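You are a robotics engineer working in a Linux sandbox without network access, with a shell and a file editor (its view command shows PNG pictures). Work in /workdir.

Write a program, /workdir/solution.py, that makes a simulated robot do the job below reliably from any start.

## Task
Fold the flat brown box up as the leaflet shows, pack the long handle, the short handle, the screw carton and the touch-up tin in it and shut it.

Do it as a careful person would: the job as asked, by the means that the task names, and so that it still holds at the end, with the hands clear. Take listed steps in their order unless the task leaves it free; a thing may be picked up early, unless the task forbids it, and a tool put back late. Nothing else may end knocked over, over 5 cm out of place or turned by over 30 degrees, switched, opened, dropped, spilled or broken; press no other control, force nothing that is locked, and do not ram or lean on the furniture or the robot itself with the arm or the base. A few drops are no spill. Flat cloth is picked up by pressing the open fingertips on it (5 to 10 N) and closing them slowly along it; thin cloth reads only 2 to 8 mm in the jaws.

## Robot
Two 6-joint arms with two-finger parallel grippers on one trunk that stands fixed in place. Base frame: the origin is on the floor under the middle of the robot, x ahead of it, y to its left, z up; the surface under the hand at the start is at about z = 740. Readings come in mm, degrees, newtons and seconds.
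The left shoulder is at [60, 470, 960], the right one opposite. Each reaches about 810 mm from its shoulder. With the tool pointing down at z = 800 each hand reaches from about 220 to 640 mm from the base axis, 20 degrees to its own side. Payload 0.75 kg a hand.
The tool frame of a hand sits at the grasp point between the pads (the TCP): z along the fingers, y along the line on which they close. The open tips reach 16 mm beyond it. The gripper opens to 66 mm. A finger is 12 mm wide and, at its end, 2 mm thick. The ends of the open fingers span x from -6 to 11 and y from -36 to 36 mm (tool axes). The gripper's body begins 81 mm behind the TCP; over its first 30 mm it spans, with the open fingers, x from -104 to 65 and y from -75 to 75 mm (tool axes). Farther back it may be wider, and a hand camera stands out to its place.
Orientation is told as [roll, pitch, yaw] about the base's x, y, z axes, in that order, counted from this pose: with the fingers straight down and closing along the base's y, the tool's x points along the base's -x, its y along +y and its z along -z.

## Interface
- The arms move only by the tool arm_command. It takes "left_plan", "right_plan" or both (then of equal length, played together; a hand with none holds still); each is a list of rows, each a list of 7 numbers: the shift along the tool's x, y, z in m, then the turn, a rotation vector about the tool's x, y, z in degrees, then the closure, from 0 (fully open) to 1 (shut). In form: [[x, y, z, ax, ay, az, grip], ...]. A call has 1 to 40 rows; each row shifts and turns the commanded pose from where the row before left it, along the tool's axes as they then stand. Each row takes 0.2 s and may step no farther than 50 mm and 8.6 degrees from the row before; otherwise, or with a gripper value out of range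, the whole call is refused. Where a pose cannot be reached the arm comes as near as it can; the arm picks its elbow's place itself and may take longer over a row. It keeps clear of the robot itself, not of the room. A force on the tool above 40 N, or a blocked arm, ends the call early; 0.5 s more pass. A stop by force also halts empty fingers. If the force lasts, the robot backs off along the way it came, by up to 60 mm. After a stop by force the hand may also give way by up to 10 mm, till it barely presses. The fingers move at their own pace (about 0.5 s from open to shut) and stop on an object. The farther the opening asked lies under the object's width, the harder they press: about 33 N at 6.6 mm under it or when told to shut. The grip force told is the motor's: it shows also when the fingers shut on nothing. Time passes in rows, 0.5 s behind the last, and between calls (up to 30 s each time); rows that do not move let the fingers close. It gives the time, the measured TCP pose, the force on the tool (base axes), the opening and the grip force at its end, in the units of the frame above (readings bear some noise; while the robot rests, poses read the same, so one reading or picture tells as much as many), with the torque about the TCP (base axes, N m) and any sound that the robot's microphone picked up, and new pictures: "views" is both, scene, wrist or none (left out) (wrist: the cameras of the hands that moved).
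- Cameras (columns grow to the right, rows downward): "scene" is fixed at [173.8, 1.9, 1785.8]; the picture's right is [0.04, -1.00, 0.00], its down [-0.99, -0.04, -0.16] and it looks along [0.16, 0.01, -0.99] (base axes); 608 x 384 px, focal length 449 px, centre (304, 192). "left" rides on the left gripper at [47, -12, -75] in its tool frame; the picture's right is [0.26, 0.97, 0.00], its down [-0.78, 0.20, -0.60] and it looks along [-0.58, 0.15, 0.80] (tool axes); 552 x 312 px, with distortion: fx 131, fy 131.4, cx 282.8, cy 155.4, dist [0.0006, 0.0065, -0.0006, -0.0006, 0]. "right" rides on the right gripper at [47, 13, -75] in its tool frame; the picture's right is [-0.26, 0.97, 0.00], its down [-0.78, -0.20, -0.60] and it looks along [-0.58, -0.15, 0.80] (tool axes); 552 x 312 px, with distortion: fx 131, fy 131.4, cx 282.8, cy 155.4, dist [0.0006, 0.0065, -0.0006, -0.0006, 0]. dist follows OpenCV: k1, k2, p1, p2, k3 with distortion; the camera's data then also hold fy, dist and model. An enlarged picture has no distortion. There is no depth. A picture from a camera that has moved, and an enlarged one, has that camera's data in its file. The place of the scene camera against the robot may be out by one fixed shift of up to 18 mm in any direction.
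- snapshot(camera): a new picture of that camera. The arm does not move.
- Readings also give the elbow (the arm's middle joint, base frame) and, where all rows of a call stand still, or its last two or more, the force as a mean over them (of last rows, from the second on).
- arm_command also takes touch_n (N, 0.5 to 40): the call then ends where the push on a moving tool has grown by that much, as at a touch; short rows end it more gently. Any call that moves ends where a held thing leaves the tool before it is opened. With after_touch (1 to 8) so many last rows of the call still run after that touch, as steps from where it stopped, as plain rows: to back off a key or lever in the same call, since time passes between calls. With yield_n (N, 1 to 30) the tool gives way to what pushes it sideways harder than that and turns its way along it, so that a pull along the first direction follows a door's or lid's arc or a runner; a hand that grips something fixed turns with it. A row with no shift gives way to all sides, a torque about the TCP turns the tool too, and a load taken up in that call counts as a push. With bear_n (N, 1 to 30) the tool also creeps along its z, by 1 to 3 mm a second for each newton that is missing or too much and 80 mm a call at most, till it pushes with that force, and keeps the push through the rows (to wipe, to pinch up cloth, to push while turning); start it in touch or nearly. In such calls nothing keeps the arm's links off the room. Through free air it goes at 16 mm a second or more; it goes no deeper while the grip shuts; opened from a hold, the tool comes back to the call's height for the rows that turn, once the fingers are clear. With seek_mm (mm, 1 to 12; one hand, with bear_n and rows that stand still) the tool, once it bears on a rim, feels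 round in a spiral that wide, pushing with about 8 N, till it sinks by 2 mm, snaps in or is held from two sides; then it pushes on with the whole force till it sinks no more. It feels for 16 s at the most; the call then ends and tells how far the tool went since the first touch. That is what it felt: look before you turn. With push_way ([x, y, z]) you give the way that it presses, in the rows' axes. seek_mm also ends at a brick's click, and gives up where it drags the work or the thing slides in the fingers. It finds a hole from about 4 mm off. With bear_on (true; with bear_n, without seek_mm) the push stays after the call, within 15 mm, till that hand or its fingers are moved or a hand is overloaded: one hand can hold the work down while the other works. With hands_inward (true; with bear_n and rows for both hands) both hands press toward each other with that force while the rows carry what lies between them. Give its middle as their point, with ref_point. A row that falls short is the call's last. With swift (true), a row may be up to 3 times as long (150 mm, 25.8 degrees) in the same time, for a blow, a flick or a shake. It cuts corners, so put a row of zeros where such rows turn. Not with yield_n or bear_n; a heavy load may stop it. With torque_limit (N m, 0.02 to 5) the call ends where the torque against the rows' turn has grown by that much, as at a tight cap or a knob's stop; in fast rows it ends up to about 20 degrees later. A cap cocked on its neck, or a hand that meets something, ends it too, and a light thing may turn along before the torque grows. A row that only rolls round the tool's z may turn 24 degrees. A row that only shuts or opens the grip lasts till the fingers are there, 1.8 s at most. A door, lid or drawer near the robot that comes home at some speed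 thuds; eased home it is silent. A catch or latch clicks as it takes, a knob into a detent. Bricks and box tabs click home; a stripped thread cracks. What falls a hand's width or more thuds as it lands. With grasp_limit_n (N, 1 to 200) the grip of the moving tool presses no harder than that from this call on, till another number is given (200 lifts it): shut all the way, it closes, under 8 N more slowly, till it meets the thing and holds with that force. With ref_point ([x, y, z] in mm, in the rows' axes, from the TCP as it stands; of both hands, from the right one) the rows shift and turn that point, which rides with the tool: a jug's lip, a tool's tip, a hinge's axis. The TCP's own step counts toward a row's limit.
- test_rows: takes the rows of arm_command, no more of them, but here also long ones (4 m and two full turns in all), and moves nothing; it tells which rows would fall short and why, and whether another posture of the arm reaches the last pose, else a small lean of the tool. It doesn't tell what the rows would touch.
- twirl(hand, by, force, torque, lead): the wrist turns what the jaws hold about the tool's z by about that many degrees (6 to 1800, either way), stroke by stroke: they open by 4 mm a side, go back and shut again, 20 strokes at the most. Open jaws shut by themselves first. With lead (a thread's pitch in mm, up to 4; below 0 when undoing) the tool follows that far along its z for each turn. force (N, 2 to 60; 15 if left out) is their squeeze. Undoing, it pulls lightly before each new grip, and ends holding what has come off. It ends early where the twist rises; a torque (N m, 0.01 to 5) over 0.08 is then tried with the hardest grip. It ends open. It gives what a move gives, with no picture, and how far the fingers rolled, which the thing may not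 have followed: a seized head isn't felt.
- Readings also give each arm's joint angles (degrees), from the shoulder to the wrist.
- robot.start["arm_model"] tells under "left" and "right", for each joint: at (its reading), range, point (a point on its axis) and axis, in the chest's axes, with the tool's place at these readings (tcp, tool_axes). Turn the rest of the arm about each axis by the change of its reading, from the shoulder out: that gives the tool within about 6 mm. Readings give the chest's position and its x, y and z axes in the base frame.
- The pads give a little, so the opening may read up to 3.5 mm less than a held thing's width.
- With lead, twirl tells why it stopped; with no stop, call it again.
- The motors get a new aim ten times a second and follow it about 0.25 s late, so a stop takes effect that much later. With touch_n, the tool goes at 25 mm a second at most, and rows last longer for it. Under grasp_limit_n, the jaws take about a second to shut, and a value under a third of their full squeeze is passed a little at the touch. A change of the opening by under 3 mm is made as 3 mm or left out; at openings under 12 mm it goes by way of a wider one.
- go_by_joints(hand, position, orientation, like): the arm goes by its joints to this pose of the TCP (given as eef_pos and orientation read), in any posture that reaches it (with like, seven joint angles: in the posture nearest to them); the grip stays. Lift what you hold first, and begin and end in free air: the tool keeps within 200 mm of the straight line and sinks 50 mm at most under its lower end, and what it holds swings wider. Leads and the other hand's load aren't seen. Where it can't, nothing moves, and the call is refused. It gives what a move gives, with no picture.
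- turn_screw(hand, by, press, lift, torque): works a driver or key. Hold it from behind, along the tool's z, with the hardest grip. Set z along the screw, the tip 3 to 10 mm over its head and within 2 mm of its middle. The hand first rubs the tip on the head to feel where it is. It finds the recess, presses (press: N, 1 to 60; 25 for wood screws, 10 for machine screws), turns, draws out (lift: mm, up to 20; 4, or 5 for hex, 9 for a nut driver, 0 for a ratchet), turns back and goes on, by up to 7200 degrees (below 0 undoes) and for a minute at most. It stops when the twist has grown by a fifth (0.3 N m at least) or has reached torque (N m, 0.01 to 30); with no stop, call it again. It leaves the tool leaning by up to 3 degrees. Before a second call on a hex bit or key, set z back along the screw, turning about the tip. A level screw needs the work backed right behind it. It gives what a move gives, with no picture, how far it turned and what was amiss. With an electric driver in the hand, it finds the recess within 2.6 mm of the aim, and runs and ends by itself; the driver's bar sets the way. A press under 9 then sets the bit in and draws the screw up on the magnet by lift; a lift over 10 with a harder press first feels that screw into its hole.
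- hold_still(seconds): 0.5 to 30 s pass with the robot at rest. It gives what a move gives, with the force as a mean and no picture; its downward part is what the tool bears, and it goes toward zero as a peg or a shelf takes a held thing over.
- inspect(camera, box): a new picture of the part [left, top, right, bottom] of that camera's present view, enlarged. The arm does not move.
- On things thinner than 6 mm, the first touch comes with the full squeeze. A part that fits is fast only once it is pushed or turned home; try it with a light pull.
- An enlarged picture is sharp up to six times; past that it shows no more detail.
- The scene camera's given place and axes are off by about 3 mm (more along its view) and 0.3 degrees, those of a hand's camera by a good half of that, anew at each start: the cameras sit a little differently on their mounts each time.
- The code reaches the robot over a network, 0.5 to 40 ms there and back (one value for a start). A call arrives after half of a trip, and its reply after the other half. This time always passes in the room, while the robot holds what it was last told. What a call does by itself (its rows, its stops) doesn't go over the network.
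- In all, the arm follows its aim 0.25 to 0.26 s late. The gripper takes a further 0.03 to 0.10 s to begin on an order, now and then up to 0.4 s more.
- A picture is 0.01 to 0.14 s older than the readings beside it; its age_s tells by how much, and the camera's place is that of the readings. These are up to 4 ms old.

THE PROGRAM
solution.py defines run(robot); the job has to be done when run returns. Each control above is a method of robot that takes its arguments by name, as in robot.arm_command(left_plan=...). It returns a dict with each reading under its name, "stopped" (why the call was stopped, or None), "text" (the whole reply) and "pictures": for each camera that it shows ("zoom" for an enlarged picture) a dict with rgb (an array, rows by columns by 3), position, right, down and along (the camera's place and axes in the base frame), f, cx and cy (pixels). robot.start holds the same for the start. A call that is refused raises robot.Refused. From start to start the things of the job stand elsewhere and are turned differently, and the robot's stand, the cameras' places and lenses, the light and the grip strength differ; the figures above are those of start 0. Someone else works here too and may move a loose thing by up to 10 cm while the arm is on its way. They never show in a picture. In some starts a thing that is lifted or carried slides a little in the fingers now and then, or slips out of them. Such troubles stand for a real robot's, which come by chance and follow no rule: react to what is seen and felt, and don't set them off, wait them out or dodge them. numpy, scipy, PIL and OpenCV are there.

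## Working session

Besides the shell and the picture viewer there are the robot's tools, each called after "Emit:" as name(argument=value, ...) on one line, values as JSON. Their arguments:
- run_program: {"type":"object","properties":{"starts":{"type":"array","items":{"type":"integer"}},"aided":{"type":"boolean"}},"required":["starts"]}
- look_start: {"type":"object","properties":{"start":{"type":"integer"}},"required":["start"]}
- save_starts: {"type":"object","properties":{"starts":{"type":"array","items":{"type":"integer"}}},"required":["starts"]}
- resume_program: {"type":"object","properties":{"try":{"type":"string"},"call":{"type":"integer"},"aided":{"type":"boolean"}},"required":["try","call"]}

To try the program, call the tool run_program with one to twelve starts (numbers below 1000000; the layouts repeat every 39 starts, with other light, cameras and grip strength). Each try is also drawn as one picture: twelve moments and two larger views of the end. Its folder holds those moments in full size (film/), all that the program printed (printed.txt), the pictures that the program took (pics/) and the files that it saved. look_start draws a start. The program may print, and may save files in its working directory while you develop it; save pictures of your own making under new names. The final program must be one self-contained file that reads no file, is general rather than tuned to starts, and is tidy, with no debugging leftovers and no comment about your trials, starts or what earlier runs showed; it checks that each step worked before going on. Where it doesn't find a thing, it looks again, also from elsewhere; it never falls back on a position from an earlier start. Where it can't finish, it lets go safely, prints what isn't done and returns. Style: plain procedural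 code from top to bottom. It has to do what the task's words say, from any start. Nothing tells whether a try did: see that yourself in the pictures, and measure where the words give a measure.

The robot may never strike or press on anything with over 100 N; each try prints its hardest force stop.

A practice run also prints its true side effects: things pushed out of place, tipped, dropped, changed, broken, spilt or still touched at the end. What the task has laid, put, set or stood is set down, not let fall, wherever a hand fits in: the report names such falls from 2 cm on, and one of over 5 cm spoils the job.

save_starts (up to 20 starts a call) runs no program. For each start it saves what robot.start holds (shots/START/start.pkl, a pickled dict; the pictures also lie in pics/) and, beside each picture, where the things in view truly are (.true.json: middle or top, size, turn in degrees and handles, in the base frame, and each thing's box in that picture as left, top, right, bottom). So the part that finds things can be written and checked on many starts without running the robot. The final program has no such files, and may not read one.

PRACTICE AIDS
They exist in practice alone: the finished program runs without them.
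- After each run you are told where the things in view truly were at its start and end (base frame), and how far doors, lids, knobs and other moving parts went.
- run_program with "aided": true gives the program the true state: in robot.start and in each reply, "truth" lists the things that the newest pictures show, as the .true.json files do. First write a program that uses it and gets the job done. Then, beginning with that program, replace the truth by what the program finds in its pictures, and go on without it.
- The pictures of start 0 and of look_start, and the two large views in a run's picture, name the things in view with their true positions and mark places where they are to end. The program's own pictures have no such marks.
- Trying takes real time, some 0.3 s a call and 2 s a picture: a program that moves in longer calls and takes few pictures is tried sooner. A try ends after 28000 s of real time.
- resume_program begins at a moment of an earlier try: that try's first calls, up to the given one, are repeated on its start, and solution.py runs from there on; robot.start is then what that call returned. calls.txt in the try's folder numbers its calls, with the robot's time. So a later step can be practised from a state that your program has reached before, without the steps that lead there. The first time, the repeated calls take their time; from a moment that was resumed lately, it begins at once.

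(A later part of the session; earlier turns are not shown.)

```bash
cd /workdir && cat src/a_base.py src/b_arms.py
```

```text
"""Fold the flat mailer box, pack the two handles, the screw carton and the tin in it, and shut it.

Lengths are in mm, angles in degrees, forces in N. The box frame has its origin on the table under the
middle of the box's floor; u runs across the box, away from the robot, and v along it, toward the lid.

The card springs back by nearly half of any fold and is too thin to pinch off the table. So a panel is
first creased by holding it down and tipping the rest of the box up, and then folded well past its angle.
"""
import cv2
import numpy as np
from scipy.ndimage import map_coordinates
from scipy.optimize import least_squares

TABLE = 740.0
SIDE = {'left': 1, 'right': -1}
END = {-1: 'near', 1: 'far'}

state = {}      # the robot, its last reply, the scene camera's pose and what is known of the table
arms = {}       # for each hand: its calibration, its aim and the pose last commanded
box = {}        # the box's place (x, y, yaw) and the angles of its panels
parts = {}      # the places (x, y, yaw) of the parts that are not packed yet


class Trouble(Exception):
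    """A move or a step did not go as planned."""


# ---------------------------------------------------------------- geometry

def rot(x=0.0, y=0.0, z=0.0):
    """The rotation with this rotation vector."""
    return cv2.Rodrigues(np.radians(np.array([x, y, z], float)))[0]


def rotvec(rotation):
    return np.degrees(cv2.Rodrigues(np.ascontiguousarray(rotation))[0].ravel())


def cos_sin(angle):
    return np.cos(np.radians(angle)), np.sin(np.radians(angle))


def placed(place, points):
    """Points of a thing that lies on the table at place (x, y, yaw), in the base frame."""
    return np.asarray(points, float) @ rot(z=place[2]).T + [place[0], place[1], TABLE]


def relative(place, points):
    """The reverse of placed."""
    return (np.asarray(points, float) - [place[0], place[1], TABLE]) @ rot(z=place[2])


def prism(outline, height):
    return np.array([(x, y, z) for z in (0, height) for x, y in outline], float)


def rectangle(x0, x1, y0, y1):
    return [(x0, y0), (x1, y0), (x1, y1), (x0, y1)]


# ---------------------------------------------------------------- the box and the parts

def cut_blank():
    """For each panel: its parent, a point on its hinge, the hinge's axis, and its shape as it lies flat."""
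    panels = {}
    for name, parent, axis, (u0, v0), (u1, v1) in (
            ('floor', None, 0, (101.5, -91.5), (101.5, 91.5)),
            ('front wall', 'floor', -1, (102, -91.5), (102, -139.5)),
            ('wall top', 'front wall', -1, (98.3, -139.5), (98.3, -145.8)),
            ('inner wall', 'wall top', -1, (98.3, -145.8), (95.5, -191.8)),
            ('back wall', 'floor', 1, (101, 91.5), (101, 139.5)),
            ('lid', 'back wall', 1, (97, 139.5), (97, 311.7)),
            ('flap', 'lid', 1, (91.3, 311.7), (80.3, 350.7))):
        panels[name] = (parent, (0, v0, 1.5), (axis, 0, 0), prism([(-u0, v0), (u0, v0), (u1, v1), (-u1, v1)], 3))
    for s, end in END.items():
        for name, parent, hinge, axis, outline in (
                ('side', 'floor', (101.5, 0), (0, -s, 0), rectangle(101.5, 148.7, -88.5, 88.5)),
                ('front ear', end + ' side', (0, -88.5), (-1, 0, 0),
                 [(104, -147.6), (136.7, -147.6), (146.7, -127.5), (146.7, -88.5), (104, -88.5)]),
                ('back ear', end + ' side', (0, 88.5), (1, 0, 0),
                 [(104, 88.5), (146.7, 88.5), (146.7, 123), (136.7, 143), (104, 143)]),
                ('wing', 'lid', (97, 0), (0, -s, 0),
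                 [(97, 145.5), (104, 147), (113, 152.5), (121.5, 162), (129.5, 175), (136.3, 189), (136.3, 289),
                  (97, 304.5)])):
            panels[f'{end} {name}'] = (parent, (s * hinge[0], hinge[1], 1.5), axis,
                                       prism([(s * u, v) for u, v in outline], 3))
    return panels


def handle(length, slot):
    end = length / 2
    blocks = [rectangle(-end, end, 4, 20), rectangle(-end, 16 - end, -20, 4), rectangle(end - 16, end, -20, 4)]
    return dict(solids=[prism(block, 16) for block in blocks], squeeze=25, slot=slot,
                grips=[(x, 12, turn, 16) for x in (0, -14, 14) for turn in (0, 180)])


PANELS = cut_blank()

# A grip is (x, y, turn of the jaws, width) in the part's frame; a slot is (u, v) in the box.
PARTS = {
    'long handle': handle(144, (0, 53)),
    'short handle': handle(96, (-36, 2)),
    'screw carton': dict(solids=[prism(rectangle(-28, 28, -17, 17), 20)], squeeze=10, slot=(-10, -43),
                         grips=[(0, 0, 0, 34), (0, 0, 180, 34), (0, 0, 90, 56), (0, 0, -90, 56)]),
    'touch-up tin': dict(solids=[prism([18 * np.array(cos_sin(a)) for a in range(0, 360, 20)], 22)], squeeze=15,
                         slot=(55, 0), grips=[(0, 0, turn, 36) for turn in range(0, 360, 30)])}


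def box_solids(angles):
    """The panels in the box frame, folded to these angles."""
    frames = {None: (np.eye(3), np.zeros(3))}
    solids = []
    for name, (parent, hinge, axis, shape) in PANELS.items():
        turn = rot(*np.multiply(axis, angles[name]))
        rotation, shift = frames[parent]
        frames[name] = rotation @ turn, rotation @ (hinge - turn @ hinge) + shift
        solids.append(shape @ frames[name][0].T + frames[name][1])
    return solids


# ---------------------------------------------------------------- the arms

DOWN = np.diag([-1.0, 1.0, -1.0])
FLANGE = rot(y=-90) @ DOWN
UPPER_ARM = np.array([59.55, 0, 300])
FOREARM, HAND = 300.0, 199.7
LOWEST = np.array([-174, -103, 3, -174, -104, -174])
HIGHEST = np.array([174, 69, 177, 174, 125, 174])
STIFFNESS = np.array([130, 180, 350, 80, 200, 20.0])    # N m per radian


def shoulder(hand):
    return np.array([60, 470 * SIDE[hand], 960.0])


def forward(hand, joints):
    """The TCP's position and rotation for six joint angles."""
    s = -SIDE[hand]
    waist = rot(z=s * joints[0])
    forearm = waist @ rot(y=joints[1] + joints[2] - 90)
    tool = forearm @ rot(x=s * joints[3]) @ rot(y=joints[4]) @ rot(x=s * joints[5]) @ FLANGE
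    return shoulder(hand) + waist @ rot(y=joints[1]) @ UPPER_ARM + FOREARM * forearm[:, 0] + HAND * tool[:, 2], tool


def inverse(hand, position, rotation):
    """The joint angles for a pose, elbow up, or None if it is too far."""
    s = -SIDE[hand]
    wrist = position - HAND * rotation[:, 2] - shoulder(hand)
    upper, span = np.linalg.norm(UPPER_ARM), np.linalg.norm(wrist)
    if not 60 < span < upper + FOREARM - 1:
        return None
    waist, rise = np.degrees([np.arctan2(wrist[1], wrist[0]), np.arcsin(wrist[2] / span)])
    at_shoulder = np.degrees(np.arccos((upper ** 2 + span ** 2 - FOREARM ** 2) / (2 * upper * span)))
    pitch = np.degrees(np.arccos((FOREARM ** 2 + span ** 2 - upper ** 2) / (2 * FOREARM * span))) - rise
    lift = np.degrees(np.arctan2(UPPER_ARM[2], UPPER_ARM[0])) - rise - at_shoulder
    rest = (rot(z=waist) @ rot(y=pitch)).T @ rotation @ FLANGE.T
    roll, bend, twist = np.degrees([np.arctan2(rest[1, 0], -rest[2, 0]), np.arccos(np.clip(rest[0, 0], -1, 1)),
                                    np.arctan2(rest[0, 1], rest[0, 2])])
    return np.array([s * waist, lift, pitch + 90 - lift, s * roll, bend, s * twist])


def joints_for(hand, position, rotation):
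    """What the motors have to read for the tool to be truly at this pose, or None if they cannot."""
    joints = inverse(hand, position, rotation)
    if joints is None:
        return None
    joints = joints - arms[hand]['offsets']
    return joints if (joints > LOWEST).all() and (joints < HIGHEST).all() else None


def read_joints(hand):
    reply = state['reply']
    roll, pitch, yaw = reply[hand + '_orientation']
    return inverse(hand, np.array(reply[hand + '_eef_pos']), rot(z=yaw) @ rot(y=pitch) @ rot(x=roll) @ DOWN)


def true_pose(hand, joints):
    return forward(hand, joints + arms[hand]['offsets'])


def aim(hand):
    return true_pose(hand, arms[hand]['joints'])


def gap_of(hand):
    return state['reply'][hand + '_finger_gap']


def lag_of(hand):
    """How far the tool is from its aim, in the box's axes."""
    return (true_pose(hand, read_joints(hand))[0] - aim(hand)[0]) @ rot(z=box['place'][2])


def play_and_sag(joints):
    """By how much each soft joint trails its command, from friction and from the arm's weight."""
    (c, s), forearm = cos_sin(joints[1]), cos_sin(joints[1] + joints[2])[1]
    tool = forward('right', np.r_[0, joints[1:]])[1][0, 2]
    load = (UPPER_ARM[0] * c + UPPER_ARM[2] * s + 180 * forearm + 50 * tool) / 400
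    return np.array([.19, .48 + .7 * load, .45, .2, .22, .2]), np.array([-.09, -1.5 * load, -.2, .28, -.23, -.08])


def next_row(hand, joints, gap, push):
    """The row that brings the soft arm to these joint angles and makes it press with the force push."""
    arm = arms[hand]
    play, sag = play_and_sag(joints)
    strain = np.zeros(6)
    if push.any():
        here = forward(hand, joints)[0]
        levers = np.array([forward(hand, joints + .01 * unit)[0] - here for unit in np.eye(6)]) / np.radians(10)
        strain = np.degrees(levers @ push / STIFFNESS)
    lead = np.clip(arm['lead'] + 3 * (joints - arm['joints']) + 1.5 * (strain - arm['strain']), -play, play)
    position, rotation = forward(hand, joints + strain + lead + sag)
    start, axes = arm['command']
    shift, turn = (position - start) @ axes, rotvec(axes.T @ rotation)
    share = 1 / max(1, np.linalg.norm(shift) / 49, np.linalg.norm(turn) / 8.5)
    arm.update(joints=joints, gap=gap, push=push, strain=strain, lead=lead,
               command=(start + axes @ shift * share, axes @ rot(*turn * share)))
    return [float(x) for x in (*shift * share / 1000, *turn * share, np.clip(1 - gap / 66, 0, 1))]


def come_to_rest(hand, joints, command):
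    arms[hand].update(joints=joints, command=command, lead=np.zeros(6), strain=np.zeros(6), push=np.zeros(3))


def lay_track(ways, step, turn):
    """Cut the hands' ways into rows of (joints, gap, push); a hand whose way is shorter waits at its end."""
    last = {hand: (*aim(hand), arms[hand]['gap'], arms[hand]['push']) for hand in ways}
    track = []
    for i in range(max(len(way) for way in ways.values())):
        goal = {hand: way[min(i, len(way) - 1)] for hand, way in ways.items()}
        ends, count = {}, 1
        for hand in ways:
            ends[hand] = [inverse(hand, *point[:2]) for point in (last[hand], goal[hand])]
            if ends[hand][1] is None:
                raise Trouble(f'the {hand} hand cannot reach that far')
            angle = np.linalg.norm(rotvec(last[hand][1].T @ goal[hand][1]))
            twist = abs(ends[hand][1][5] - ends[hand][0][5])
            count = max(count, np.linalg.norm(goal[hand][0] - last[hand][0]) / step,
                        (angle if twist < 170 else twist + 60) / turn,
                        np.linalg.norm(goal[hand][3] - last[hand][3]) / 5 - .999)
        for share in np.linspace(0, 1, int(np.ceil(count)) + 1)[1:]:
            track.append({})
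            for hand in ways:
                position, gap, push = (last[hand][k] + (goal[hand][k] - last[hand][k]) * share for k in (0, 2, 3))
                rotation = forward(hand, ends[hand][0] + (ends[hand][1] - ends[hand][0]) * share)[1]
                joints = joints_for(hand, position, rotation)
                if joints is None:
                    raise Trouble(f'the {hand} hand cannot go that way')
                track[-1][hand] = joints, gap, push
        last = goal
    return track


def go(left=(), right=(), step=25, turn=6, rubbing=False, **options):
    """Lead the hands through their waypoints (position, rotation, gap, push).

    With rubbing, card is meant to slide through the jaws, so a stop for a thing leaving the tool is passed over.
    """
    ways = {hand: way for hand, way in (('left', left), ('right', right)) if way}
    track = lay_track(ways, step, turn)
    while track:
        rows = {hand + '_plan': [next_row(hand, *point[hand]) for point in track[:40]] for hand in ways}
        reply = state['reply'] = state['robot'].arm_command(**rows, **options)
        stop, done = reply['stopped'], 40
        if stop or 'out of reach' in reply['text']:
            state['adrift'] = True
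            for hand in SIDE:
                joints = read_joints(hand)
                come_to_rest(hand, joints, forward(hand, joints + play_and_sag(joints)[1]))
            if not (rubbing and stop and 'held thing' in stop):
                raise Trouble(stop or 'a pose was out of reach')
            done = min(max(1, int(stop.split()[3]) - 1), max(1, len(track) - 1))
        state['clicks'] += str(reply.get('heard')).count('click')
        track = track[done:]


def swing(hand, position, rotation):
    """Go to a pose in free air by the joints, which also makes the commanded pose known exactly."""
    joints = joints_for(hand, position, rotation)
    position, rotation = forward(hand, joints)
    turned = rotation @ DOWN
    angles = np.degrees([np.arctan2(turned[2, 1], turned[2, 2]), -np.arcsin(turned[2, 0]),
                         np.arctan2(turned[1, 0], turned[0, 0])])
    state['reply'] = state['robot'].go_by_joints(hand=hand, position=position.tolist(), orientation=angles.tolist(),
                                                 like=np.insert(joints, 2, 0).tolist())
    come_to_rest(hand, joints, (position, rotation))


def waypoint(point, rotation, finger=0, gap=0, push=(0, 0, 0), place=None):
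    """The waypoint that puts a fingertip's lowest corner at a point; all is given in the frame of the box (or place).

    finger is 1 or -1 for the pad on that side of the tool's y, 0 for the middle between the pads.
    """
    place = box['place'] if place is None else place
    axes = rot(z=place[2])
    corner = [np.interp(rotation[2, 0], [-.05, .05], [8, -2]), finger * gap / 2, 16]
    return placed(place, point - rotation @ corner), axes @ rotation, gap, axes @ push


def across(hand, point, tilt=0, lean=25, finger=0, gap=0, push=(0, 0, 0)):
    """A waypoint with the jaws closing along u. The hand tilts toward +u and leans toward its own shoulder."""
    s = SIDE[hand]
    while True:
        goal = waypoint(point, rot(y=tilt) @ rot(x=-s * lean) @ rot(z=-s * 90) @ DOWN, s * finger, gap, push)
        if np.linalg.norm(goal[0] - HAND * goal[1][:, 2] - shoulder(hand)) < 585 or lean > 55:
            return goal
        lean += 1


def along(point, tilt=0, finger=0, gap=0, push=(0, 0, 0)):
    """A waypoint with the jaws closing along v. The hand tilts toward +v."""
    rotation = rot(x=-tilt) @ DOWN
    return waypoint(point, rotation, finger, gap, push)


def stay(hand, gap=None, push=(0, 0, 0), rise=0):
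    """A waypoint at the hand's present aim, or above it."""
    position, rotation = aim(hand)
    return position + [0, 0, rise], rotation, arms[hand]['gap'] if gap is None else gap, rot(z=box['place'][2]) @ push


def let_go():
    """After trouble: loosen whatever is held and take the hands straight up."""
    for rise in (0, 30, 30, 40):
        for hand in SIDE:
            holding = state['reply'][hand + '_grasp_force'] > 3 and gap_of(hand) > 1
            gap = min(66, gap_of(hand) + 20) if holding else arms[hand]['gap']
            if aim(hand)[0][2] < TABLE + 230:
                try:
                    go(**{hand: [stay(hand, gap, rise=rise)] * 2}, step=10, rubbing=True, grasp_limit_n=200)
                except Trouble as trouble:
                    print(f'While letting go: {trouble}')
```

```bash
cd /workdir && cat src/c_see.py
```

```text
# ---------------------------------------------------------------- pictures as maps of the table

CORNER = np.array([100, -540])      # maps have 1 mm cells, with x along the columns and y along the rows
GRID = np.dstack([*np.meshgrid(np.arange(100, 800), np.arange(-540, 720)), np.full((1260, 700), TABLE)])


def project(picture, rotation, eye, points):
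    """Pixels and depths of points, for a camera with these axes at eye."""
    seen = (points - eye) @ rotation
    depth = seen[..., 2]
    a, b = seen[..., 0] / np.maximum(depth, 1), seen[..., 1] / np.maximum(depth, 1)
    if picture.get('dist') is not None:
        k1, k2, p1, p2, k3 = picture['dist']
        square = a * a + b * b
        swell = 1 + square * (k1 + square * (k2 + square * k3))
        a, b = (a * swell + 2 * p1 * a * b + p2 * (square + 2 * a * a),
                b * swell + p1 * (square + 2 * b * b) + 2 * p2 * a * b)
    column, row = a * picture['f'] + picture['cx'], b * picture.get('fy', picture['f']) + picture['cy']
    return np.stack([column, row], -1), depth


def told_pose(picture):
    return rot(*rotvec(np.array([picture[axis] for axis in ('right', 'down', 'along')]).T)), np.array(picture['position'])


def camera_pose(camera):
    """The axes and the position of a camera as it stands now."""
    if camera == 'scene':
        return state['scene']
    position, rotation = true_pose(camera, read_joints(camera))
    return rotation @ arms[camera]['camera axes'], position + rotation @ arms[camera]['camera']


def close_up(camera, points, pose=None):
    """An enlarged picture of the part of a camera's view that holds these points."""
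    lens = state['robot'].start['pictures'][camera]
    height, width = lens['rgb'].shape[:2]
    pixels = project(lens, *(pose or camera_pose(camera)), points)[0]
    low = np.clip(pixels.min(0), 0, [width - 60, height - 40])
    high = np.clip(pixels.max(0), low + [60, 40], [width, height])
    return state['robot'].inspect(camera=camera, box=[int(x) for x in (*low, *high)])['pictures']['zoom']


def warmth_and_light(rgb):
    """Warmth is about 0.25 for card and brass, 0.08 for white, grey and black, and 0 for the blue table."""
    light = rgb.sum(-1)
    warmth = (rgb[..., 0] - rgb[..., 2]) / (light + 15)
    bluish = (warmth < 0) & (light > 120)
    return warmth - (np.median(warmth[bluish]) if bluish.mean() > .02 else -.06), light


def disc(size):
    return cv2.getStructuringElement(cv2.MORPH_ELLIPSE, (size, size))


def grown(mask, by):
    return cv2.distanceTransform((~mask).astype(np.uint8), cv2.DIST_L2, 3) <= by


def shrunk(mask, by):
    return ~grown(~mask, by)


def map_of(picture, rotation, eye):
    """A picture laid onto the table, as evidence for card, for pale things and for any thing (+) or bare table (-)."""
    pixels, depth = project(picture, rotation, eye, GRID)
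    pixels = np.where(depth[..., None] > 20, np.clip(pixels - .5, -9, 9999), -9).astype(np.float32)
    rgb = cv2.GaussianBlur(picture['rgb'].astype(np.float32), (0, 0), .8)
    warmth, light = warmth_and_light(cv2.remap(rgb, pixels, None, cv2.INTER_LINEAR))
    distance = np.linalg.norm(GRID - eye, axis=2)
    weight = np.clip(picture['f'] * (eye[2] - TABLE) / distance ** 2, 0, 1) * np.clip((light - 60) / 50, 0, 1)
    blue = (warmth < .04) & (light > 90)
    share = cv2.blur(blue.astype(np.float32), (91, 91))
    usual = (cv2.blur(light * blue, (91, 91)) + .02 * np.median(light[blue] if blue.any() else 250)) / (share + .02)
    pale = np.clip((light / usual - 1.35) / .2, -1, 1)
    grey = grown(shrunk(~blue & (warmth < .16), 2.5), 4)
    card = np.clip((warmth - .13) / .07, -1, 1) * ~grey
    white = shrunk(grown(shrunk((pale > 0) & (warmth < .16), 1), 8), 7)
    thing = np.where(white, 1, np.maximum(card, pale * (pale > 0) - (pale <= 0)))
    maps = dict(card=card, thing=thing, pale=np.where(white, 1, -abs(card)))
    return dict({key: (value * weight).astype(np.float32) for key, value in maps.items()},
                eye=eye, blue=blue & ~white, white=white)


def view(camera, points):
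    """Take a close-up of these points and lay it onto the table."""
    return map_of(close_up(camera, points), *camera_pose(camera))


def silhouette(solids, eye, border=0):
    """What these solids hide of the table from eye, as a mask and the window of the map that it belongs to."""
    outlines = []
    for solid in solids:
        stretch = (eye[2] - TABLE) / np.maximum(eye[2] - solid[:, 2:], 40)
        outlines.append(eye[:2] + (solid[:, :2] - eye[:2]) * stretch - CORNER)
    corners, size = np.vstack(outlines), np.array(GRID.shape[1::-1])
    low = np.clip(corners.min(0) - border - 1, 0, size - 1).astype(int)
    high = np.clip(corners.max(0) + border + 2, low + 1, size).astype(int)
    mask = np.zeros((high - low)[::-1], np.uint8)
    for outline in outlines:
        cv2.fillConvexPoly(mask, cv2.convexHull(((outline - low) * 16).astype(np.int32)), 1, shift=4)
    return mask, np.s_[low[1]:high[1], low[0]:high[0]]


def footprint(solids, margin, eye=(0, 0, 1e6)):
    """The silhouette of these solids with a margin round it, as a mask of the whole map."""
    mask, window = silhouette(solids, np.array(eye), margin)
    whole = np.zeros(GRID.shape[:2], bool)
    whole[window] = grown(mask > 0, margin)
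    return whole


def covered(solids, views, key):
    """All the evidence that the solids' silhouettes cover."""
    total = 0
    for seen in views:
        mask, window = silhouette(solids, seen['eye'])
        total += cv2.mean(seen[key][window], mask)[0] * cv2.countNonZero(mask)
    return total


def agreement(solids, views, key):
    """From 1 for an outline that lies on the edges in the views, down to 0 for one that is not seen there."""
    support = seen_at_all = length = 0
    for seen in views:
        mask, window = silhouette(solids, seen['eye'], 9)
        inside = mask > 0
        for sign, band in ((1, shrunk(inside, 1.5) & ~shrunk(inside, 7)), (-1, grown(inside, 8) & ~grown(inside, 2.5))):
            support += sign * seen[key][window][band].sum()
            seen_at_all += abs(seen[key][window][band]).sum()
            length += band.sum() / len(views)
    return support / max(seen_at_all, .1 * length, 1)


def climb(score, values, steps, halvings=4):
    """Improve the values one at a time, in ever finer steps."""
    values, steps = np.array(values, float), np.array(steps, float)
    best = score(values)
    for _ in range(halvings + 1):
        for _ in range(8):
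            before = best
            for step in np.diag(steps):
                for sign in (1, -1):
                    while (trial := score(values + sign * step)) > best:
                        best, values = trial, values + sign * step
            if best == before:
                break
        steps /= 2
    return values


def merged(views, key, height):
    """The views' evidence as one map, for things at this height over the table."""
    total, weight = np.zeros(GRID.shape[:2], np.float32), 1e-6
    for seen in views:
        scale = 1 - height / (seen['eye'][2] - TABLE)
        shift = (seen['eye'][:2] - CORNER) * (1 - scale)
        layer = cv2.warpAffine(seen[key], np.array([[scale, 0, shift[0]], [0, scale, shift[1]]]), GRID.shape[1::-1])
        total, weight = total + layer, weight + abs(layer)
    return total / np.maximum(weight, .1)


def search(solids, inner, outer, allowed, yaws, cell):
    """The allowed place where the solids' footprint best covers one map and stands out from another; and how well."""
    inner, outer, allowed = (cv2.resize(layer.astype(np.float32), None, fx=1 / cell, fy=1 / cell,
                                        interpolation=cv2.INTER_AREA) for layer in (inner, outer, allowed))
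    reach = int((np.linalg.norm(np.vstack(solids)[:, :2], axis=1).max() + 16) / cell)
    best, place = -9, None
    for yaw in yaws:
        stamp = np.zeros((2 * reach + 1,) * 2, np.uint8)
        for solid in solids:
            outline = (solid @ rot(z=yaw).T)[:, :2] / cell + reach
            cv2.fillConvexPoly(stamp, cv2.convexHull((outline * 16).astype(np.int32)), 1, shift=4)
        ring = grown(stamp > 0, 14 / cell) & ~grown(stamp > 0, 5 / cell)
        score = (cv2.filter2D(inner, -1, stamp / stamp.sum(), borderType=cv2.BORDER_CONSTANT)
                 - cv2.filter2D(outer, -1, ring / ring.sum(), borderType=cv2.BORDER_CONSTANT)) / 2
        _, top, _, spot = cv2.minMaxLoc(np.where(allowed > .5, score, -2))
        if top > best:
            best, place = top, np.array([*(CORNER + (np.array(spot) + .5) * cell - .5), yaw])
    return place, best


# ---------------------------------------------------------------- finding the box

def box_at(place, angles):
    return [placed(place, solid) for solid in box_solids(angles)]


def fit_box(views, place, free=(), changed=()):
    """The box's place and angles that best explain the views. Free panels may be a little off, changed ones anywhere."""
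    believed = np.array([box['angles'][name] for name in free])
    most = np.array([93 if name in ('back wall', 'lid', 'front wall') else 150 for name in free])

    def score(values):
        doubt = np.minimum(((values[3:] - believed) / 10) ** 2, 9).sum() + 20 * abs(values[3:] - np.clip(values[3:], 0, most)).sum()
        angles = dict(box['angles'], **dict(zip(free, values[3:])))
        return covered(box_at(values[:3], angles), views, 'card') - 12 * doubt

    values = np.r_[climb(lambda moved: score(np.r_[moved, believed]), place, [4, 4, 1], 1), believed]
    trials = np.array([values])
    for name in changed:
        angles = np.arange(0, most[free.index(name)], 6 * len(changed))
        trials = np.repeat(trials, len(angles), 0)
        trials[:, 3 + free.index(name)] = np.resize(angles, len(trials))
    values = max([values, *trials], key=score)
    values = climb(score, values, [2, 2, .6] + [6] * len(free), 3)
    angles = dict(box['angles'], **dict(zip(free, values[3:])))
    return values[:3], angles, agreement(box_at(values[:3], angles), views, 'card')


def search_box(views, allowed):
    card = merged(views, 'card', 0)
    return search(box_solids(box['angles']), card, card, allowed, range(-180, 180, 3), 4)[0]


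def table_corners(x0, x1, y0, y1):
    return placed((0, 0, 0), prism(rectangle(x0, x1, y0, y1), 30))


def viewpoint(hand, x, y, height, lean):
    """A waypoint for looking down from this height over the table, toward the other hand's side."""
    s = SIDE[hand]
    return waypoint([x, y, height], rot(x=-s * lean) @ rot(z=-s * 90) @ DOWN, gap=66, place=(0, 0, 0))


def find_blank():
    """Find the flat box anywhere on the table, with more cameras from more sides if need be."""
    views = []
    for y, lean in ((None, 0), (330, 10), (150, 25)):
        if y is not None:
            go(left=[viewpoint('left', 380, y, 300, lean)] * 2)
            views.append(view('left', table_corners(110, 680, -220, 700)))
        views.append(view('scene', table_corners(110, 680, -220, 700)))
        place, _, sure = fit_box(views, search_box(views, GRID[..., 0] < 620))
        if sure > .6:
            box['place'] = place
            return
    raise Trouble('the flat box was not found')


def stand_back(farther=0):
    """Take both hands to where their cameras look down at the box from its two ends."""
    x, y = np.clip(box['place'][:2], [350, -90], [410, 230])
    beyond = 330 if box['angles']['front wall'] > 60 and y < 0 else 230
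    goals = {'left': viewpoint('left', x, y + beyond + farther, 220, 30),
             'right': viewpoint('right', x, min(y, 100) - 170 - farther, 220, 36)}
    try:
        go(*[[goal] for goal in goals.values()], turn=8)
    except Trouble:
        let_go()
        state['adrift'] = True
    if state['adrift']:
        for hand, goal in goals.items():
            swing(hand, *goal[:2])
        go(*[[goal] for goal in goals.values()])
        state['adrift'] = False


def look_at_box(*changed):
    """Measure where the box is and how its panels stand; changed names the panels that were just worked on."""
    free = [name for name in PANELS if name in changed or box['angles'][name] > 3]
    for farther, margin in ((0, 45), (70, 150), (140, 150)):
        stand_back(farther)
        corners = np.vstack(box_at(box['place'], box['angles']))
        around = np.vstack([corners + [dx, dy, 0] for dx in (-margin, margin) for dy in (-margin, margin)])
        views = [view(camera, around) for camera in ('scene', 'left', 'right')]
        place = box['place']
        if farther:
            place = search_box(views, np.linalg.norm(GRID[..., :2] - place[:2], axis=2) < 160)
        place, angles, sure = fit_box(views, place, free, changed)
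        if sure > .75:
            box.update(place=place, angles=angles, views=views)
            return
    raise Trouble('the box was not found again')


# ---------------------------------------------------------------- calibrating hands and cameras on the flat box

def blank_marks():
    """Marks (point, normal, tangent) on the flat box's outer edge and on its dark slits."""
    flat = footprint(box_at((450, 0, 0), dict.fromkeys(PANELS, 0)), 0)
    edge = []
    for name, (*_, shape) in PANELS.items():
        outline = shape[len(shape) // 2:]
        for start, end in zip(outline, np.roll(outline, -1, 0)):
            length = np.linalg.norm(end - start)
            normal = np.cross(end - start, [0, 0, 1]) / length
            normal *= np.sign(normal @ (start - outline.mean(0)))
            for point in np.linspace(start, end, 2 * max(1, int(length / 4)) + 1)[1::2]:
                column, row = np.round((point + 5 * normal)[:2] + [450, 0] - CORNER).astype(int)
                if not flat[row, column] and not (name == 'inner wall' and 35 < abs(point[0]) < 76):
                    edge.append((point, normal, (end - start) / length))
    slits = [((s * u, -84.75, 2.2), (0, 1, 0), (1, 0, 0)) for s in END for u in range(40, 72, 3)]
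    slits += [((s * 102.5, v, 2.5), (1, 0, 0), (0, 1, 0)) for s in END for v in range(96, 136, 4)]
    return np.array(edge), np.array(slits)


EDGE, SLITS = blank_marks()


def profiles(picture, rotation, eye, marks, layers, reach):
    """For the marks in view: which they are, their pixels, their normals there and the layers sampled along these."""
    points, normals, tangents = marks.transpose(1, 0, 2)
    pixels, depth = project(picture, rotation, eye, points)
    tangent = project(picture, rotation, eye, points + tangents)[0] - pixels
    normal = tangent[:, ::-1] * [1, -1] / (np.linalg.norm(tangent, axis=1, keepdims=True) + 1e-9)
    normal *= np.sign(((project(picture, rotation, eye, points + normals)[0] - pixels) * normal).sum(1, keepdims=True))
    shown = (depth > 20) & (pixels > 4).all(1) & (pixels < np.array(layers[0].shape[::-1]) - 4).all(1)
    spots = pixels[shown, None] + np.arange(-reach, reach + .1, .5)[:, None] * normal[shown, None] - .5
    samples = [map_coordinates(layer, [spots[..., 1], spots[..., 0]], order=1, mode='nearest') for layer in layers]
    return points[shown], pixels[shown], normal[shown], *samples


def peaks(response, least):
    """For each row of half-pixel samples: how far its peak lies from the middle, and whether it is a clear one."""
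    rows, top = np.arange(len(response)), response.argmax(1)
    inner = np.clip(top, 1, response.shape[1] - 2)
    before, at, after = (response[rows, inner + k] for k in (-1, 0, 1))
    offset = (inner - (response.shape[1] - 1) / 2) / 2 + (before - after) / np.minimum(before - 2 * at + after, -1e-6) / 4
    return offset[:, None], (at > least) & (top == inner)


def locate_camera(picture, rotation, eye, reaches, loose=5):
    """Refine a camera's pose in the box frame on the flat box's edges. Gives the pose and its spread, or None."""
    layers = warmth_and_light(cv2.GaussianBlur(picture['rgb'].astype(np.float32), (0, 0), .7))
    change = np.zeros(6)
    for reach in reaches:
        pose = rot(*change[3:]) @ rotation, eye + change[:3]
        marks = EDGE.copy()
        marks[((pose[1] - EDGE[:, 0]) * EDGE[:, 1]).sum(1) > 0, 0, 2] = .5     # an edge that faces the camera shows its foot
        points, pixels, normals, warmth, light = profiles(picture, *pose, marks, layers, reach + 3)
        plausible = (warmth[:, :-12] > .17) & (warmth[:, 12:] < .07) & (light[:, 12:] > 100)
        offset, clear = peaks((warmth[:, 4:-8] - warmth[:, 8:-4]) * plausible, .05)
        found = [(points[clear], (pixels + offset * normals)[clear], normals[clear])]
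        if reach <= 6:
            points, pixels, normals, warmth, light = profiles(picture, *pose, SLITS, layers, 8)
            beside = np.minimum(light[:, :1], light[:, -1:])
            dark = np.maximum(.85 * beside - light, 0)
            clear = (warmth[:, 0] > .17) & (warmth[:, -1] > .17) & (dark > .15 * beside).any(1)
            offset = dark @ np.arange(-8, 8.1, .5)[:, None] / (dark.sum(1, keepdims=True) + 1e-6)
            found.append((points[clear], (pixels + offset * normals)[clear], normals[clear]))
        points, targets, normals = (np.vstack(column) for column in zip(*found))
        if len(points) < 15:
            return None

        def misfit(values):
            pixels = project(picture, rot(*values[3:]) @ rotation, eye + values[:3], points)[0]
            soft = max(.4, reach / 8)
            return np.r_[soft * np.arcsinh(((pixels - targets) * normals).sum(1) / soft), values[:3] / 30, values[3:] / loose]

        fit = least_squares(misfit, change, max_nfev=20)
        change = fit.x
    if (abs(fit.fun) < .7).sum() < 70:
        return None
    return rot(*change[3:]) @ rotation, eye + change[:3], np.sqrt(np.diag(np.linalg.inv(fit.jac.T @ fit.jac)))


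def locate_mount(hand):
    """Find where a hand's camera truly sits from the edges of the open fingertips in its picture."""
    arm, marks = arms[hand], []
    for s in (-1, 1):
        y = s * gap_of(hand) / 2
        for start, direction, normal, spots in (((-2, y, 16), (1, 0, 0), (0, 0, 1), np.linspace(1.5, 8.2, 8)),
                                                ((-2, y, 16), (-.141, 0, -1), (-1, -s, 0), np.linspace(3, 30, 14)),
                                                ((7.7, y + s * 3.16, 16), (.205, s * .431, -1), (1, s, 0),
                                                 np.linspace(3, 30, 14))):
            marks += [(start + spot * np.array(direction), normal, direction) for spot in spots]
    marks, axes, told = np.array(marks), arm['camera axes'], arm['camera']
    picture = close_up(hand, np.array([(x, y, 16) for x in (-22, 42) for y in (-55, 55)]), (axes, told))
    light = cv2.GaussianBlur(picture['rgb'].max(2).astype(np.float32), (0, 0), 1)
    for reach in (20, 10, 5, 3):
        points, pixels, normals, samples = profiles(picture, axes, arm['camera'], marks, [light], reach + 2)
        offset, clear = peaks(samples[:, 4:] - samples[:, :-4], 10)

        def misfit(eye):
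            off = project(picture, axes, eye, points)[0] - pixels - offset * normals
            return np.r_[(off * normals).sum(1)[clear], (eye - told) / 10]

        arm['camera'] = least_squares(misfit, arm['camera'], loss='cauchy', f_scale=reach / 5).x
    arm['mount'] = arm['camera']


def photograph_blank(hand, middle, higher):
    """Pictures of the flat box from many postures of the wrist, each with the joints' readings."""
    s, shots = SIDE[hand], []
    for dx, dy, z, yaw, outward, sideways in ((0, 60, 130, 45, 10, 0), (20, 0, 90, -10, 25, 10), (0, 30, 90, 90, 20, 25),
                                              (30, 40, 80, 140, 25, 20), (-30, 20, 100, 100, 20, -25),
                                              (-20, -30, 70, 60, 33, 0), (-30, 80, 140, 0, -5, 5)):
        position = np.array([middle[0] + dx, middle[1] + s * dy, TABLE + z + higher])
        bearing = np.degrees(np.arctan2(*(position - shoulder(hand))[1::-1]))
        rotation = rot(z=bearing) @ rot(s * sideways, -outward) @ rot(z=-s * yaw - bearing) @ DOWN
        go(**{hand: [(position, rotation, 66, np.zeros(3))] * 2}, turn=8, views='wrist')
        shots.append((hand, read_joints(hand), state['reply']['pictures'][hand]))
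        if 'mount' not in arms[hand] and len(shots) == 6:
            locate_mount(hand)
    go(**{hand: [stay(hand, rise=60), viewpoint(hand, 330, s * 380, 230, 0)]}, turn=8)
    return shots


def calibrate(higher=0):
    """Find the joints' offsets, the cameras' true poses and the flat box's place, so that all pictures agree."""
    go(**{hand: [viewpoint(hand, 330, s * 380, 230, 0)] for hand, s in SIDE.items()})
    x, y = np.clip(box['place'][0], 340, 420), box['place'][1]
    shots = photograph_blank('left', (x, max(y, 10)), higher) + photograph_blank('right', (x - 20, np.clip(y - 70, -60, 30)), higher)
    start = np.r_[box['place'], *[np.r_[arms[hand]['offsets'], arms[hand]['camera']] for hand in SIDE]]
    prior = np.r_[box['place'], *[np.r_[np.zeros(6), arms[hand]['mount']] for hand in SIDE]]
    spread = np.array([20, 20, 3] + ([1.5, 1.5, 1.5, 3, 3, 3] + [.5] * 3) * 2)

    def camera_in_box(values, hand, joints):
        own = values[3:12] if hand == 'left' else values[12:]
        position, rotation = forward(hand, joints + own[:6])
        return (rot(z=-values[2]) @ rotation @ arms[hand]['camera axes'],
                relative(values[:3], position + rotation @ own[6:]))

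    def misfit(values):
        terms = [(values - prior) / spread]
        for hand, joints, (rotation, eye, loose) in located:
            axes, position = camera_in_box(values, hand, joints)
            terms += [(position - eye) / (.3 + loose[:3].max() / 2), rotvec(axes @ rotation.T) / (.1 + loose[3:].max() / 2)]
        return np.concatenate(terms)

    for reaches in ((28, 18, 10, 6, 4, 3), (12, 6, 4, 3), (6, 4, 3)):
        located = [(hand, joints, locate_camera(picture, *camera_in_box(start, hand, joints), reaches))
                   for hand, joints, picture in shots]
        located = [shot for shot in located if shot[2]]
        fit = least_squares(misfit, start, loss='cauchy', f_scale=1.5)
        start = fit.x
    good = [hand for (hand, *_), off in zip(located, fit.fun[21:].reshape(-1, 6)) if abs(off).max() < 4]
    if min(good.count(hand) for hand in SIDE) < 3:
        return False
    box['place'] = fit.x[:3]
    for hand, own in zip(SIDE, fit.x[3:].reshape(2, 9)):
        arms[hand].update(offsets=own[:6], camera=own[6:])
    calibrate_scene()
    return True


def calibrate_scene():
    """Correct the scene camera's pose, so that it sees the flat box where the hands' cameras do."""
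    place = box['place']
    rotation, eye = told_pose(state['robot'].start['pictures']['scene'])
    picture = close_up('scene', placed(place, prism(rectangle(-185, 185, -230, 390), 0)))
    seen = [map_of(picture, rotation, eye)]
    flat = box_at(place, box['angles'])
    eye = eye - [*climb(lambda shift: covered([solid + [*shift, 0] for solid in flat], seen, 'card'), [0, 0], [8, 8]), 0]
    pose = locate_camera(picture, rot(z=-place[2]) @ rotation, relative(place, eye), (10, 6, 4, 3), loose=.2)
    state['scene'] = (rot(z=place[2]) @ pose[0], placed(place, pose[1])) if pose else (rotation, eye)
```

```bash
cd /workdir && cat src/d_parts.py src/f_run.py
```

```text
# ---------------------------------------------------------------- finding and moving the parts

def part_at(name, place):
    return [placed(place, solid) for solid in PARTS[name]['solids']]


def blot_out(views, solids, margin):
    """Let the views say nothing where these solids are."""
    for seen in views:
        hidden = footprint(solids, margin, seen['eye'])
        for key in ('card', 'thing', 'pale'):
            seen[key] = np.where(hidden, np.minimum(seen[key], 0), seen[key])


def fit_part(name, views, allowed):
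    """A part's place in the views, or None if it is not clearly there."""
    key = 'pale' if name == 'screw carton' else 'card'
    yaws = [0] if name == 'touch-up tin' else range(-180, 180, 6)
    place, score = search(PARTS[name]['solids'], merged(views, key, 11), merged(views, 'thing', 11), allowed, yaws, 2)
    place = climb(lambda values: covered(part_at(name, values), views, 'thing'), place, [3, 3, 4], 3)
    sure = agreement(part_at(name, place), views, 'thing')
    return place if score > .5 and sure > .6 else None


def survey():
    """Find the parts that are not packed, the bare table and the leaflet's foot, from more places if need be."""
    area, views = table_corners(180, 720, -500, 120), []
    for x, y, lean in ((400, -430, 5), (420, -270, 15), (330, -200, 25), (480, -380, 20)):
        go(right=[viewpoint('right', x, y, 250, lean)] * 2, turn=8)
        if not views:
            views.append(view('scene', table_corners(180, 760, -500, 400)))
        views.append(view('right', area))
        if len(views) < 3:
            continue
        rest, found = [dict(seen) for seen in views], {}
        blot_out(rest, box_at(box['place'], box['angles']), 3)
        allowed = (GRID[..., 0] < 720) & ~footprint(box_at(box['place'], box['angles']), 8)
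        for name in parts:
            found[name] = fit_part(name, rest, allowed)
            if found[name] is not None:
                blot_out(rest, part_at(name, found[name]), 4)
        if all(place is not None for place in found.values()):
            break
    parts.update(found)
    blue = shrunk(np.any([seen['blue'] for seen in views], axis=0), 4)
    state['bare'] = shrunk(grown(blue, 40), 36)
    white = np.any([seen['white'] for seen in views], axis=0)
    state['leaflet'] = grown(shrunk(grown(white, 12), 40), 28) & (GRID[..., 0] > 440)


def parking_places(name, taken):
    """Free places for a part beside the box, the handiest first."""
    others = [solid for other, place in parts.items() if other != name and place is not None
              for solid in part_at(other, place)]
    free = shrunk(state['bare'] & ~state['leaflet'], 10) & ~taken
    if others:
        free &= ~footprint(others, 10)
    room = cv2.distanceTransform(free.astype(np.uint8), cv2.DIST_L2, 3)
    low, high = np.vstack(PARTS[name]['solids']).min(0), np.vstack(PARTS[name]['solids']).max(0)
    spots = np.array([(x, y, 0) for x in np.linspace(low[0], high[0], 9) for y in (low[1], 0, high[1])])
    options = []
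    for x in range(280, 600, 12):
        for y in range(-460, -190, 12):
            for yaw in range(-180, 180, 45):
                columns, rows = (placed((x, y, yaw), spots)[:, :2] - CORNER).astype(int).T
                gaps = room[rows, columns]
                if gaps.min() > 4 and np.linalg.norm([x - 60, y + 470]) < 560:
                    options.append((8 * max(0, 14 - gaps.min()) + gaps.mean() + np.hypot(x - 420, y + 280) / 12, (x, y, yaw)))
    return [place for _, place in sorted(options)[:60]]


def grasp_point(grasp, place, height, gap):
    """The waypoint for a grasp of a part at place, with the lower fingertip this high when the jaws are open."""
    x, y, rotation, opening = grasp
    spot = np.array([x, y, height + abs(rotation[2, 1]) * opening / 2])
    spot[:2] += ((np.interp(rotation[2, 0], [-.05, .05], [8, -2]) - 3) * rotation[:, 0] + 6 * rotation[:, 2])[:2]
    return waypoint(spot, rotation, 0, gap, place=place)


def robot_allows(goal):
    """Whether the right hand can come down to this pose without meeting the robot."""
    position, rotation = forward('right', joints_for('right', *goal[:2]))
    start, axes = arms['right']['command']
    rows = [[*(position + [0, 0, 80] - start) @ axes / 1000, *rotvec(axes.T @ rotation), 0],
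            [*np.array([-.004, 0, -.086]) @ rotation, 0, 0, 0, 0]]
    return 'body' not in state['robot'].test_rows(right_plan=[[float(x) for x in row] for row in rows])['text']


def within_reach(goal):
    for rise in (0, 90):
        joints = joints_for('right', goal[0] + [0, 0, rise], goal[1])
        if joints is None or joints[2] < 19 or abs(joints[5]) > 160 or abs(joints[3]) > 80 or not 20 < joints[4] < 120:
            return False
    return np.linalg.norm(goal[0] - HAND * goal[1][:, 2] - shoulder('right')) < 590


def choose_grasp(name, goals, most_lean):
    """The most upright grasp that reaches the part and one of the goals, with room for the fingers."""
    place = parts[name]
    others = [solid for other, at in parts.items() if other != name and at is not None for solid in part_at(other, at)]
    room = cv2.distanceTransform((~footprint(others + [table_corners(0, 1, 0, 1)], 0)).astype(np.uint8), cv2.DIST_L2, 3)
    options = []
    for x, y, turn, width in PARTS[name]['grips']:
        for opening in (min(66, width + 22), min(66, width + 12)):
            fingers = [(x, y, 0) + rot(z=turn) @ [dx, s * (opening / 2 + 5), 0] for s in (-1, 1) for dx in (-6, 6)]
            columns, rows = (placed(place, fingers)[:, :2] - CORNER).astype(int).T
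            cost = abs(x) + (width + 22 - opening) + 6 * max(0, 10 - room[rows, columns].min())
            for lean in range(-most_lean, most_lean + 1, 5):
                for tilt in (0, -5, 5, -10, 10) if most_lean > 15 else (0,):
                    rotation = rot(z=turn) @ rot(y=lean) @ rot(x=tilt) @ DOWN
                    options.append((cost + abs(lean) + 2.5 * abs(tilt), width, (x, y, rotation, opening)))
    for _, width, grasp in sorted(options, key=lambda option: option[0]):
        pick = grasp_point(grasp, place, 3, width)
        if within_reach(pick):
            goal = next((goal for goal in goals if within_reach(grasp_point(grasp, goal, 3, width))), None)
            if goal is not None and robot_allows(pick) and robot_allows(grasp_point(grasp, goal, 3, width)):
                return grasp, width, goal
    return None


def look_at_part(name):
    """Measure a part's place anew with the right hand's camera; None if it is no longer about there."""
    place = parts[name]
    views = [view('right', placed(place, prism(rectangle(-95, 95, -60, 60), 20)))]
    blot_out(views, box_at(box['place'], box['angles']), 2)
    for other, at in parts.items():
        if other != name and at is not None:
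            blot_out(views, part_at(other, at), 2)
    parts[name] = fit_part(name, views, np.linalg.norm(GRID[..., :2] - place[:2], axis=2) < 25)
    if parts[name] is not None and 'handle' not in name:
        period = 180 if name == 'screw carton' else 1e-6
        parts[name][2] = place[2] + (parts[name][2] - place[2] + period / 2) % period - period / 2


def move_part(name, grasp, width, goal, into_box):
    """Pick a part up and set it down at the goal."""
    opening = grasp[3]
    hover = grasp_point(grasp, parts[name], 80, 66)
    go(right=[stay('right', rise=max(0, hover[0][2] - aim('right')[0][2])), hover, hover], turn=8)
    look_at_part(name)
    place = parts[name]
    if place is None:
        raise Trouble(f'the {name} is not where it was')
    go(right=[grasp_point(grasp, place, height, opening) for height in (35, 22, 10, 3, 2)], step=12)
    go(right=[grasp_point(grasp, place, 3.5, 0)] * 7, grasp_limit_n=PARTS[name]['squeeze'])
    parts[name] = None
    if not -5 < gap_of('right') - width < 4:
        raise Trouble(f'the jaws did not close on the {name}')
    way = [grasp_point(grasp, place, height, 0) for height in (12, 25, 45)]
    if into_box:
        front = placed(box['place'], [relative(box['place'], [*goal[:2], 0])[0], -175, 0])
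        way += [grasp_point(grasp, (*front[:2], goal[2]), height, 0) for height in (45, 90)]
    go(right=way + [grasp_point(grasp, goal, 90 if into_box else 45, 0)], step=20)
    floor = 3 * into_box
    go(right=[grasp_point(grasp, goal, floor + height, 0) for height in (40, 22, 14, 8, 4, 3.5)], step=12)
    held = -5 < gap_of('right') - width < 4
    loose = min(66, width + 9)
    go(right=[grasp_point(grasp, goal, floor + height, loose) for height in (3.5, 3.5, 3.5, 90)], step=15)
    if not held:
        raise Trouble(f'the {name} was lost on the way')
    parts[name] = np.array(goal, float)
    if into_box:
        del parts[name]


def shift_part(name, taken, into_box=False):
    """Move a part into its slot if that is wanted and within reach, else to a place that is not taken."""
    try:
        if parts[name] is None:
            raise Trouble(f'the {name} was not found')
        plan = None
        if into_box:
            x, y, _ = placed(box['place'], [*PARTS[name]['slot'], 0])
            slots = [(x, y, box['place'][2] + turn) for turn in (0, 180)]
            plan = choose_grasp(name, slots, 15)
        into_box = plan is not None
        plan = plan or choose_grasp(name, parking_places(name, taken), 40)
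        if plan is None:
            raise Trouble(f'there is no way to move the {name}')
        move_part(name, *plan, into_box)
    except Trouble as trouble:
        print(f'Moving the {name}: {trouble}')
        let_go()
        look_at_box()
        survey()


def swept(places):
    """The part of the table that the flat box and the fingers round it cover, at and between these places."""
    outlines = [placed(place, prism(rectangle(-half, half, -front, 350), 0))
                for place in places for half, front in ((115, 192), (150, 150))]
    return footprint([np.vstack(outlines)], 22)


def clear_the_way(taken):
    """Move the parts that lie on the taken part of the table out of it."""
    for _ in range(9):
        in_the_way = [name for name, place in parts.items()
                      if place is None or (footprint(part_at(name, place), 0) & taken).any()]
        if not in_the_way:
            return
        shift_part(in_the_way[0], taken)
    raise Trouble('the parts could not be moved out of the way')


def pack(name):
    for _ in range(6):
        shift_part(name, footprint(box_at(box['place'], box['angles']), 45), into_box=True)
        if name not in parts:
            return
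    raise Trouble(f'the {name} could not be packed')


# ---------------------------------------------------------------- the job

def attempt(action, arguments, changed):
    """Do something to the box, come clear of it whatever happens, and look at the result."""
    try:
        action(*arguments)
    except Trouble as trouble:
        print(f'{action.__name__}: {trouble}')
        let_go()
    look_at_box(*changed)


def fold(panel, least, action, *arguments, tries=3):
    """Repeat an action until the panel is seen to stand at this angle or more."""
    for _ in range(tries):
        if box['angles'][panel] < least:
            attempt(action, arguments, [panel])
    if box['angles'][panel] < least:
        raise Trouble(f'the {panel} stays at {box["angles"][panel]:.0f} degrees')


def bring_box(place, action):
    """Repeat an action until the box is seen to lie at this place."""
    for _ in range(4):
        if off_place(place):
            attempt(action, [place], [])


def begin(robot):
    state.clear()
    state.update(robot=robot, reply=robot.start, scene=told_pose(robot.start['pictures']['scene']), adrift=False, clicks=0)
    box.update(place=np.zeros(3), angles=dict.fromkeys(PANELS, 0.0))
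    parts.update(dict.fromkeys(PARTS))
    for hand, s in SIDE.items():
        position, rotation = forward(hand, read_joints(hand))
        axes, eye = told_pose(robot.start['pictures'][hand])
        arms[hand] = {'offsets': np.zeros(6), 'gap': 66, 'camera axes': rotation.T @ axes, 'camera': (eye - position) @ rotation}
    for hand, s in SIDE.items():
        swing(hand, np.array([300, s * 450, 1000.0]), rot(z=-s * 90) @ DOWN)


def get_ready():
    find_blank()
    if not (calibrate(40) or calibrate(0)):
        raise Trouble('the cameras could not be calibrated on the flat box')
    survey()
    state['first place'], state['second place'] = work_place(30, 388, 405), work_place(-50, 380, 396)
    clear_the_way(swept([box['place'], state['first place']]) | swept([state['second place'] + [0, 80, 0]]))
    look_at_box()
    bring_box(state['first place'], slide_blank)
    calibrate()
    look_at_box()


def fold_sides():
    for s, end in END.items():
        fold(f'{end} side', 52, raise_panel, s, 'side', tries=5)


def fold_ears():
    for which in ('front', 'back'):
        for s, end in END.items():
            fold(f'{end} {which} ear', 60, fold_ear, s, which)
    for s, end in END.items():
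        attempt(pinch_back_ear, [s], [f'{end} side'])


def fold_front():
    fold('front wall', 12, crease_front)
    fold('front wall', 80, roll_front, tries=1)


def fold_wings():
    bring_box(state['second place'], carry_tray)
    for s, end in END.items():
        fold(f'{end} wing', 80, raise_panel, s, 'wing', tries=5)


def fold_lid_flap():
    fold('flap', 45, fold_flap)
    attempt(seat_front, [], [])


def pack_parts():
    survey()
    for name in PARTS:
        pack(name)
    go(right=[stay('right', 66)], grasp_limit_n=200)
    look_at_box()


def shut_box():
    angles = box['angles']
    for _ in range(5):
        attempt(shut_lid if angles['back wall'] + angles['lid'] > 14 else crease_lid, [], ['back wall', 'lid'])
        angles = box['angles']
        if angles['back wall'] + angles['lid'] > 168:
            return
    raise Trouble('the lid does not stay shut')


JOB = (('getting the flat box into place', get_ready), ('folding the sides up', fold_sides),
       ('folding the ears in', fold_ears), ('rolling the front wall over', fold_front),
       ('folding the wings up', fold_wings), ('folding the flap up', fold_lid_flap),
       ('packing the parts', pack_parts), ('shutting the lid', shut_box))


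def run(robot):
    begin(robot)
    for number, (_, stage) in enumerate(JOB):
        try:
            stage()
        except (Trouble, robot.Refused) as trouble:
            let_go()
            print(f'Stopped: {trouble}. Not done: ' + ', '.join(task for task, _ in JOB[number:]) + '.')
            return
    print('The box is folded, packed and shut.')
```

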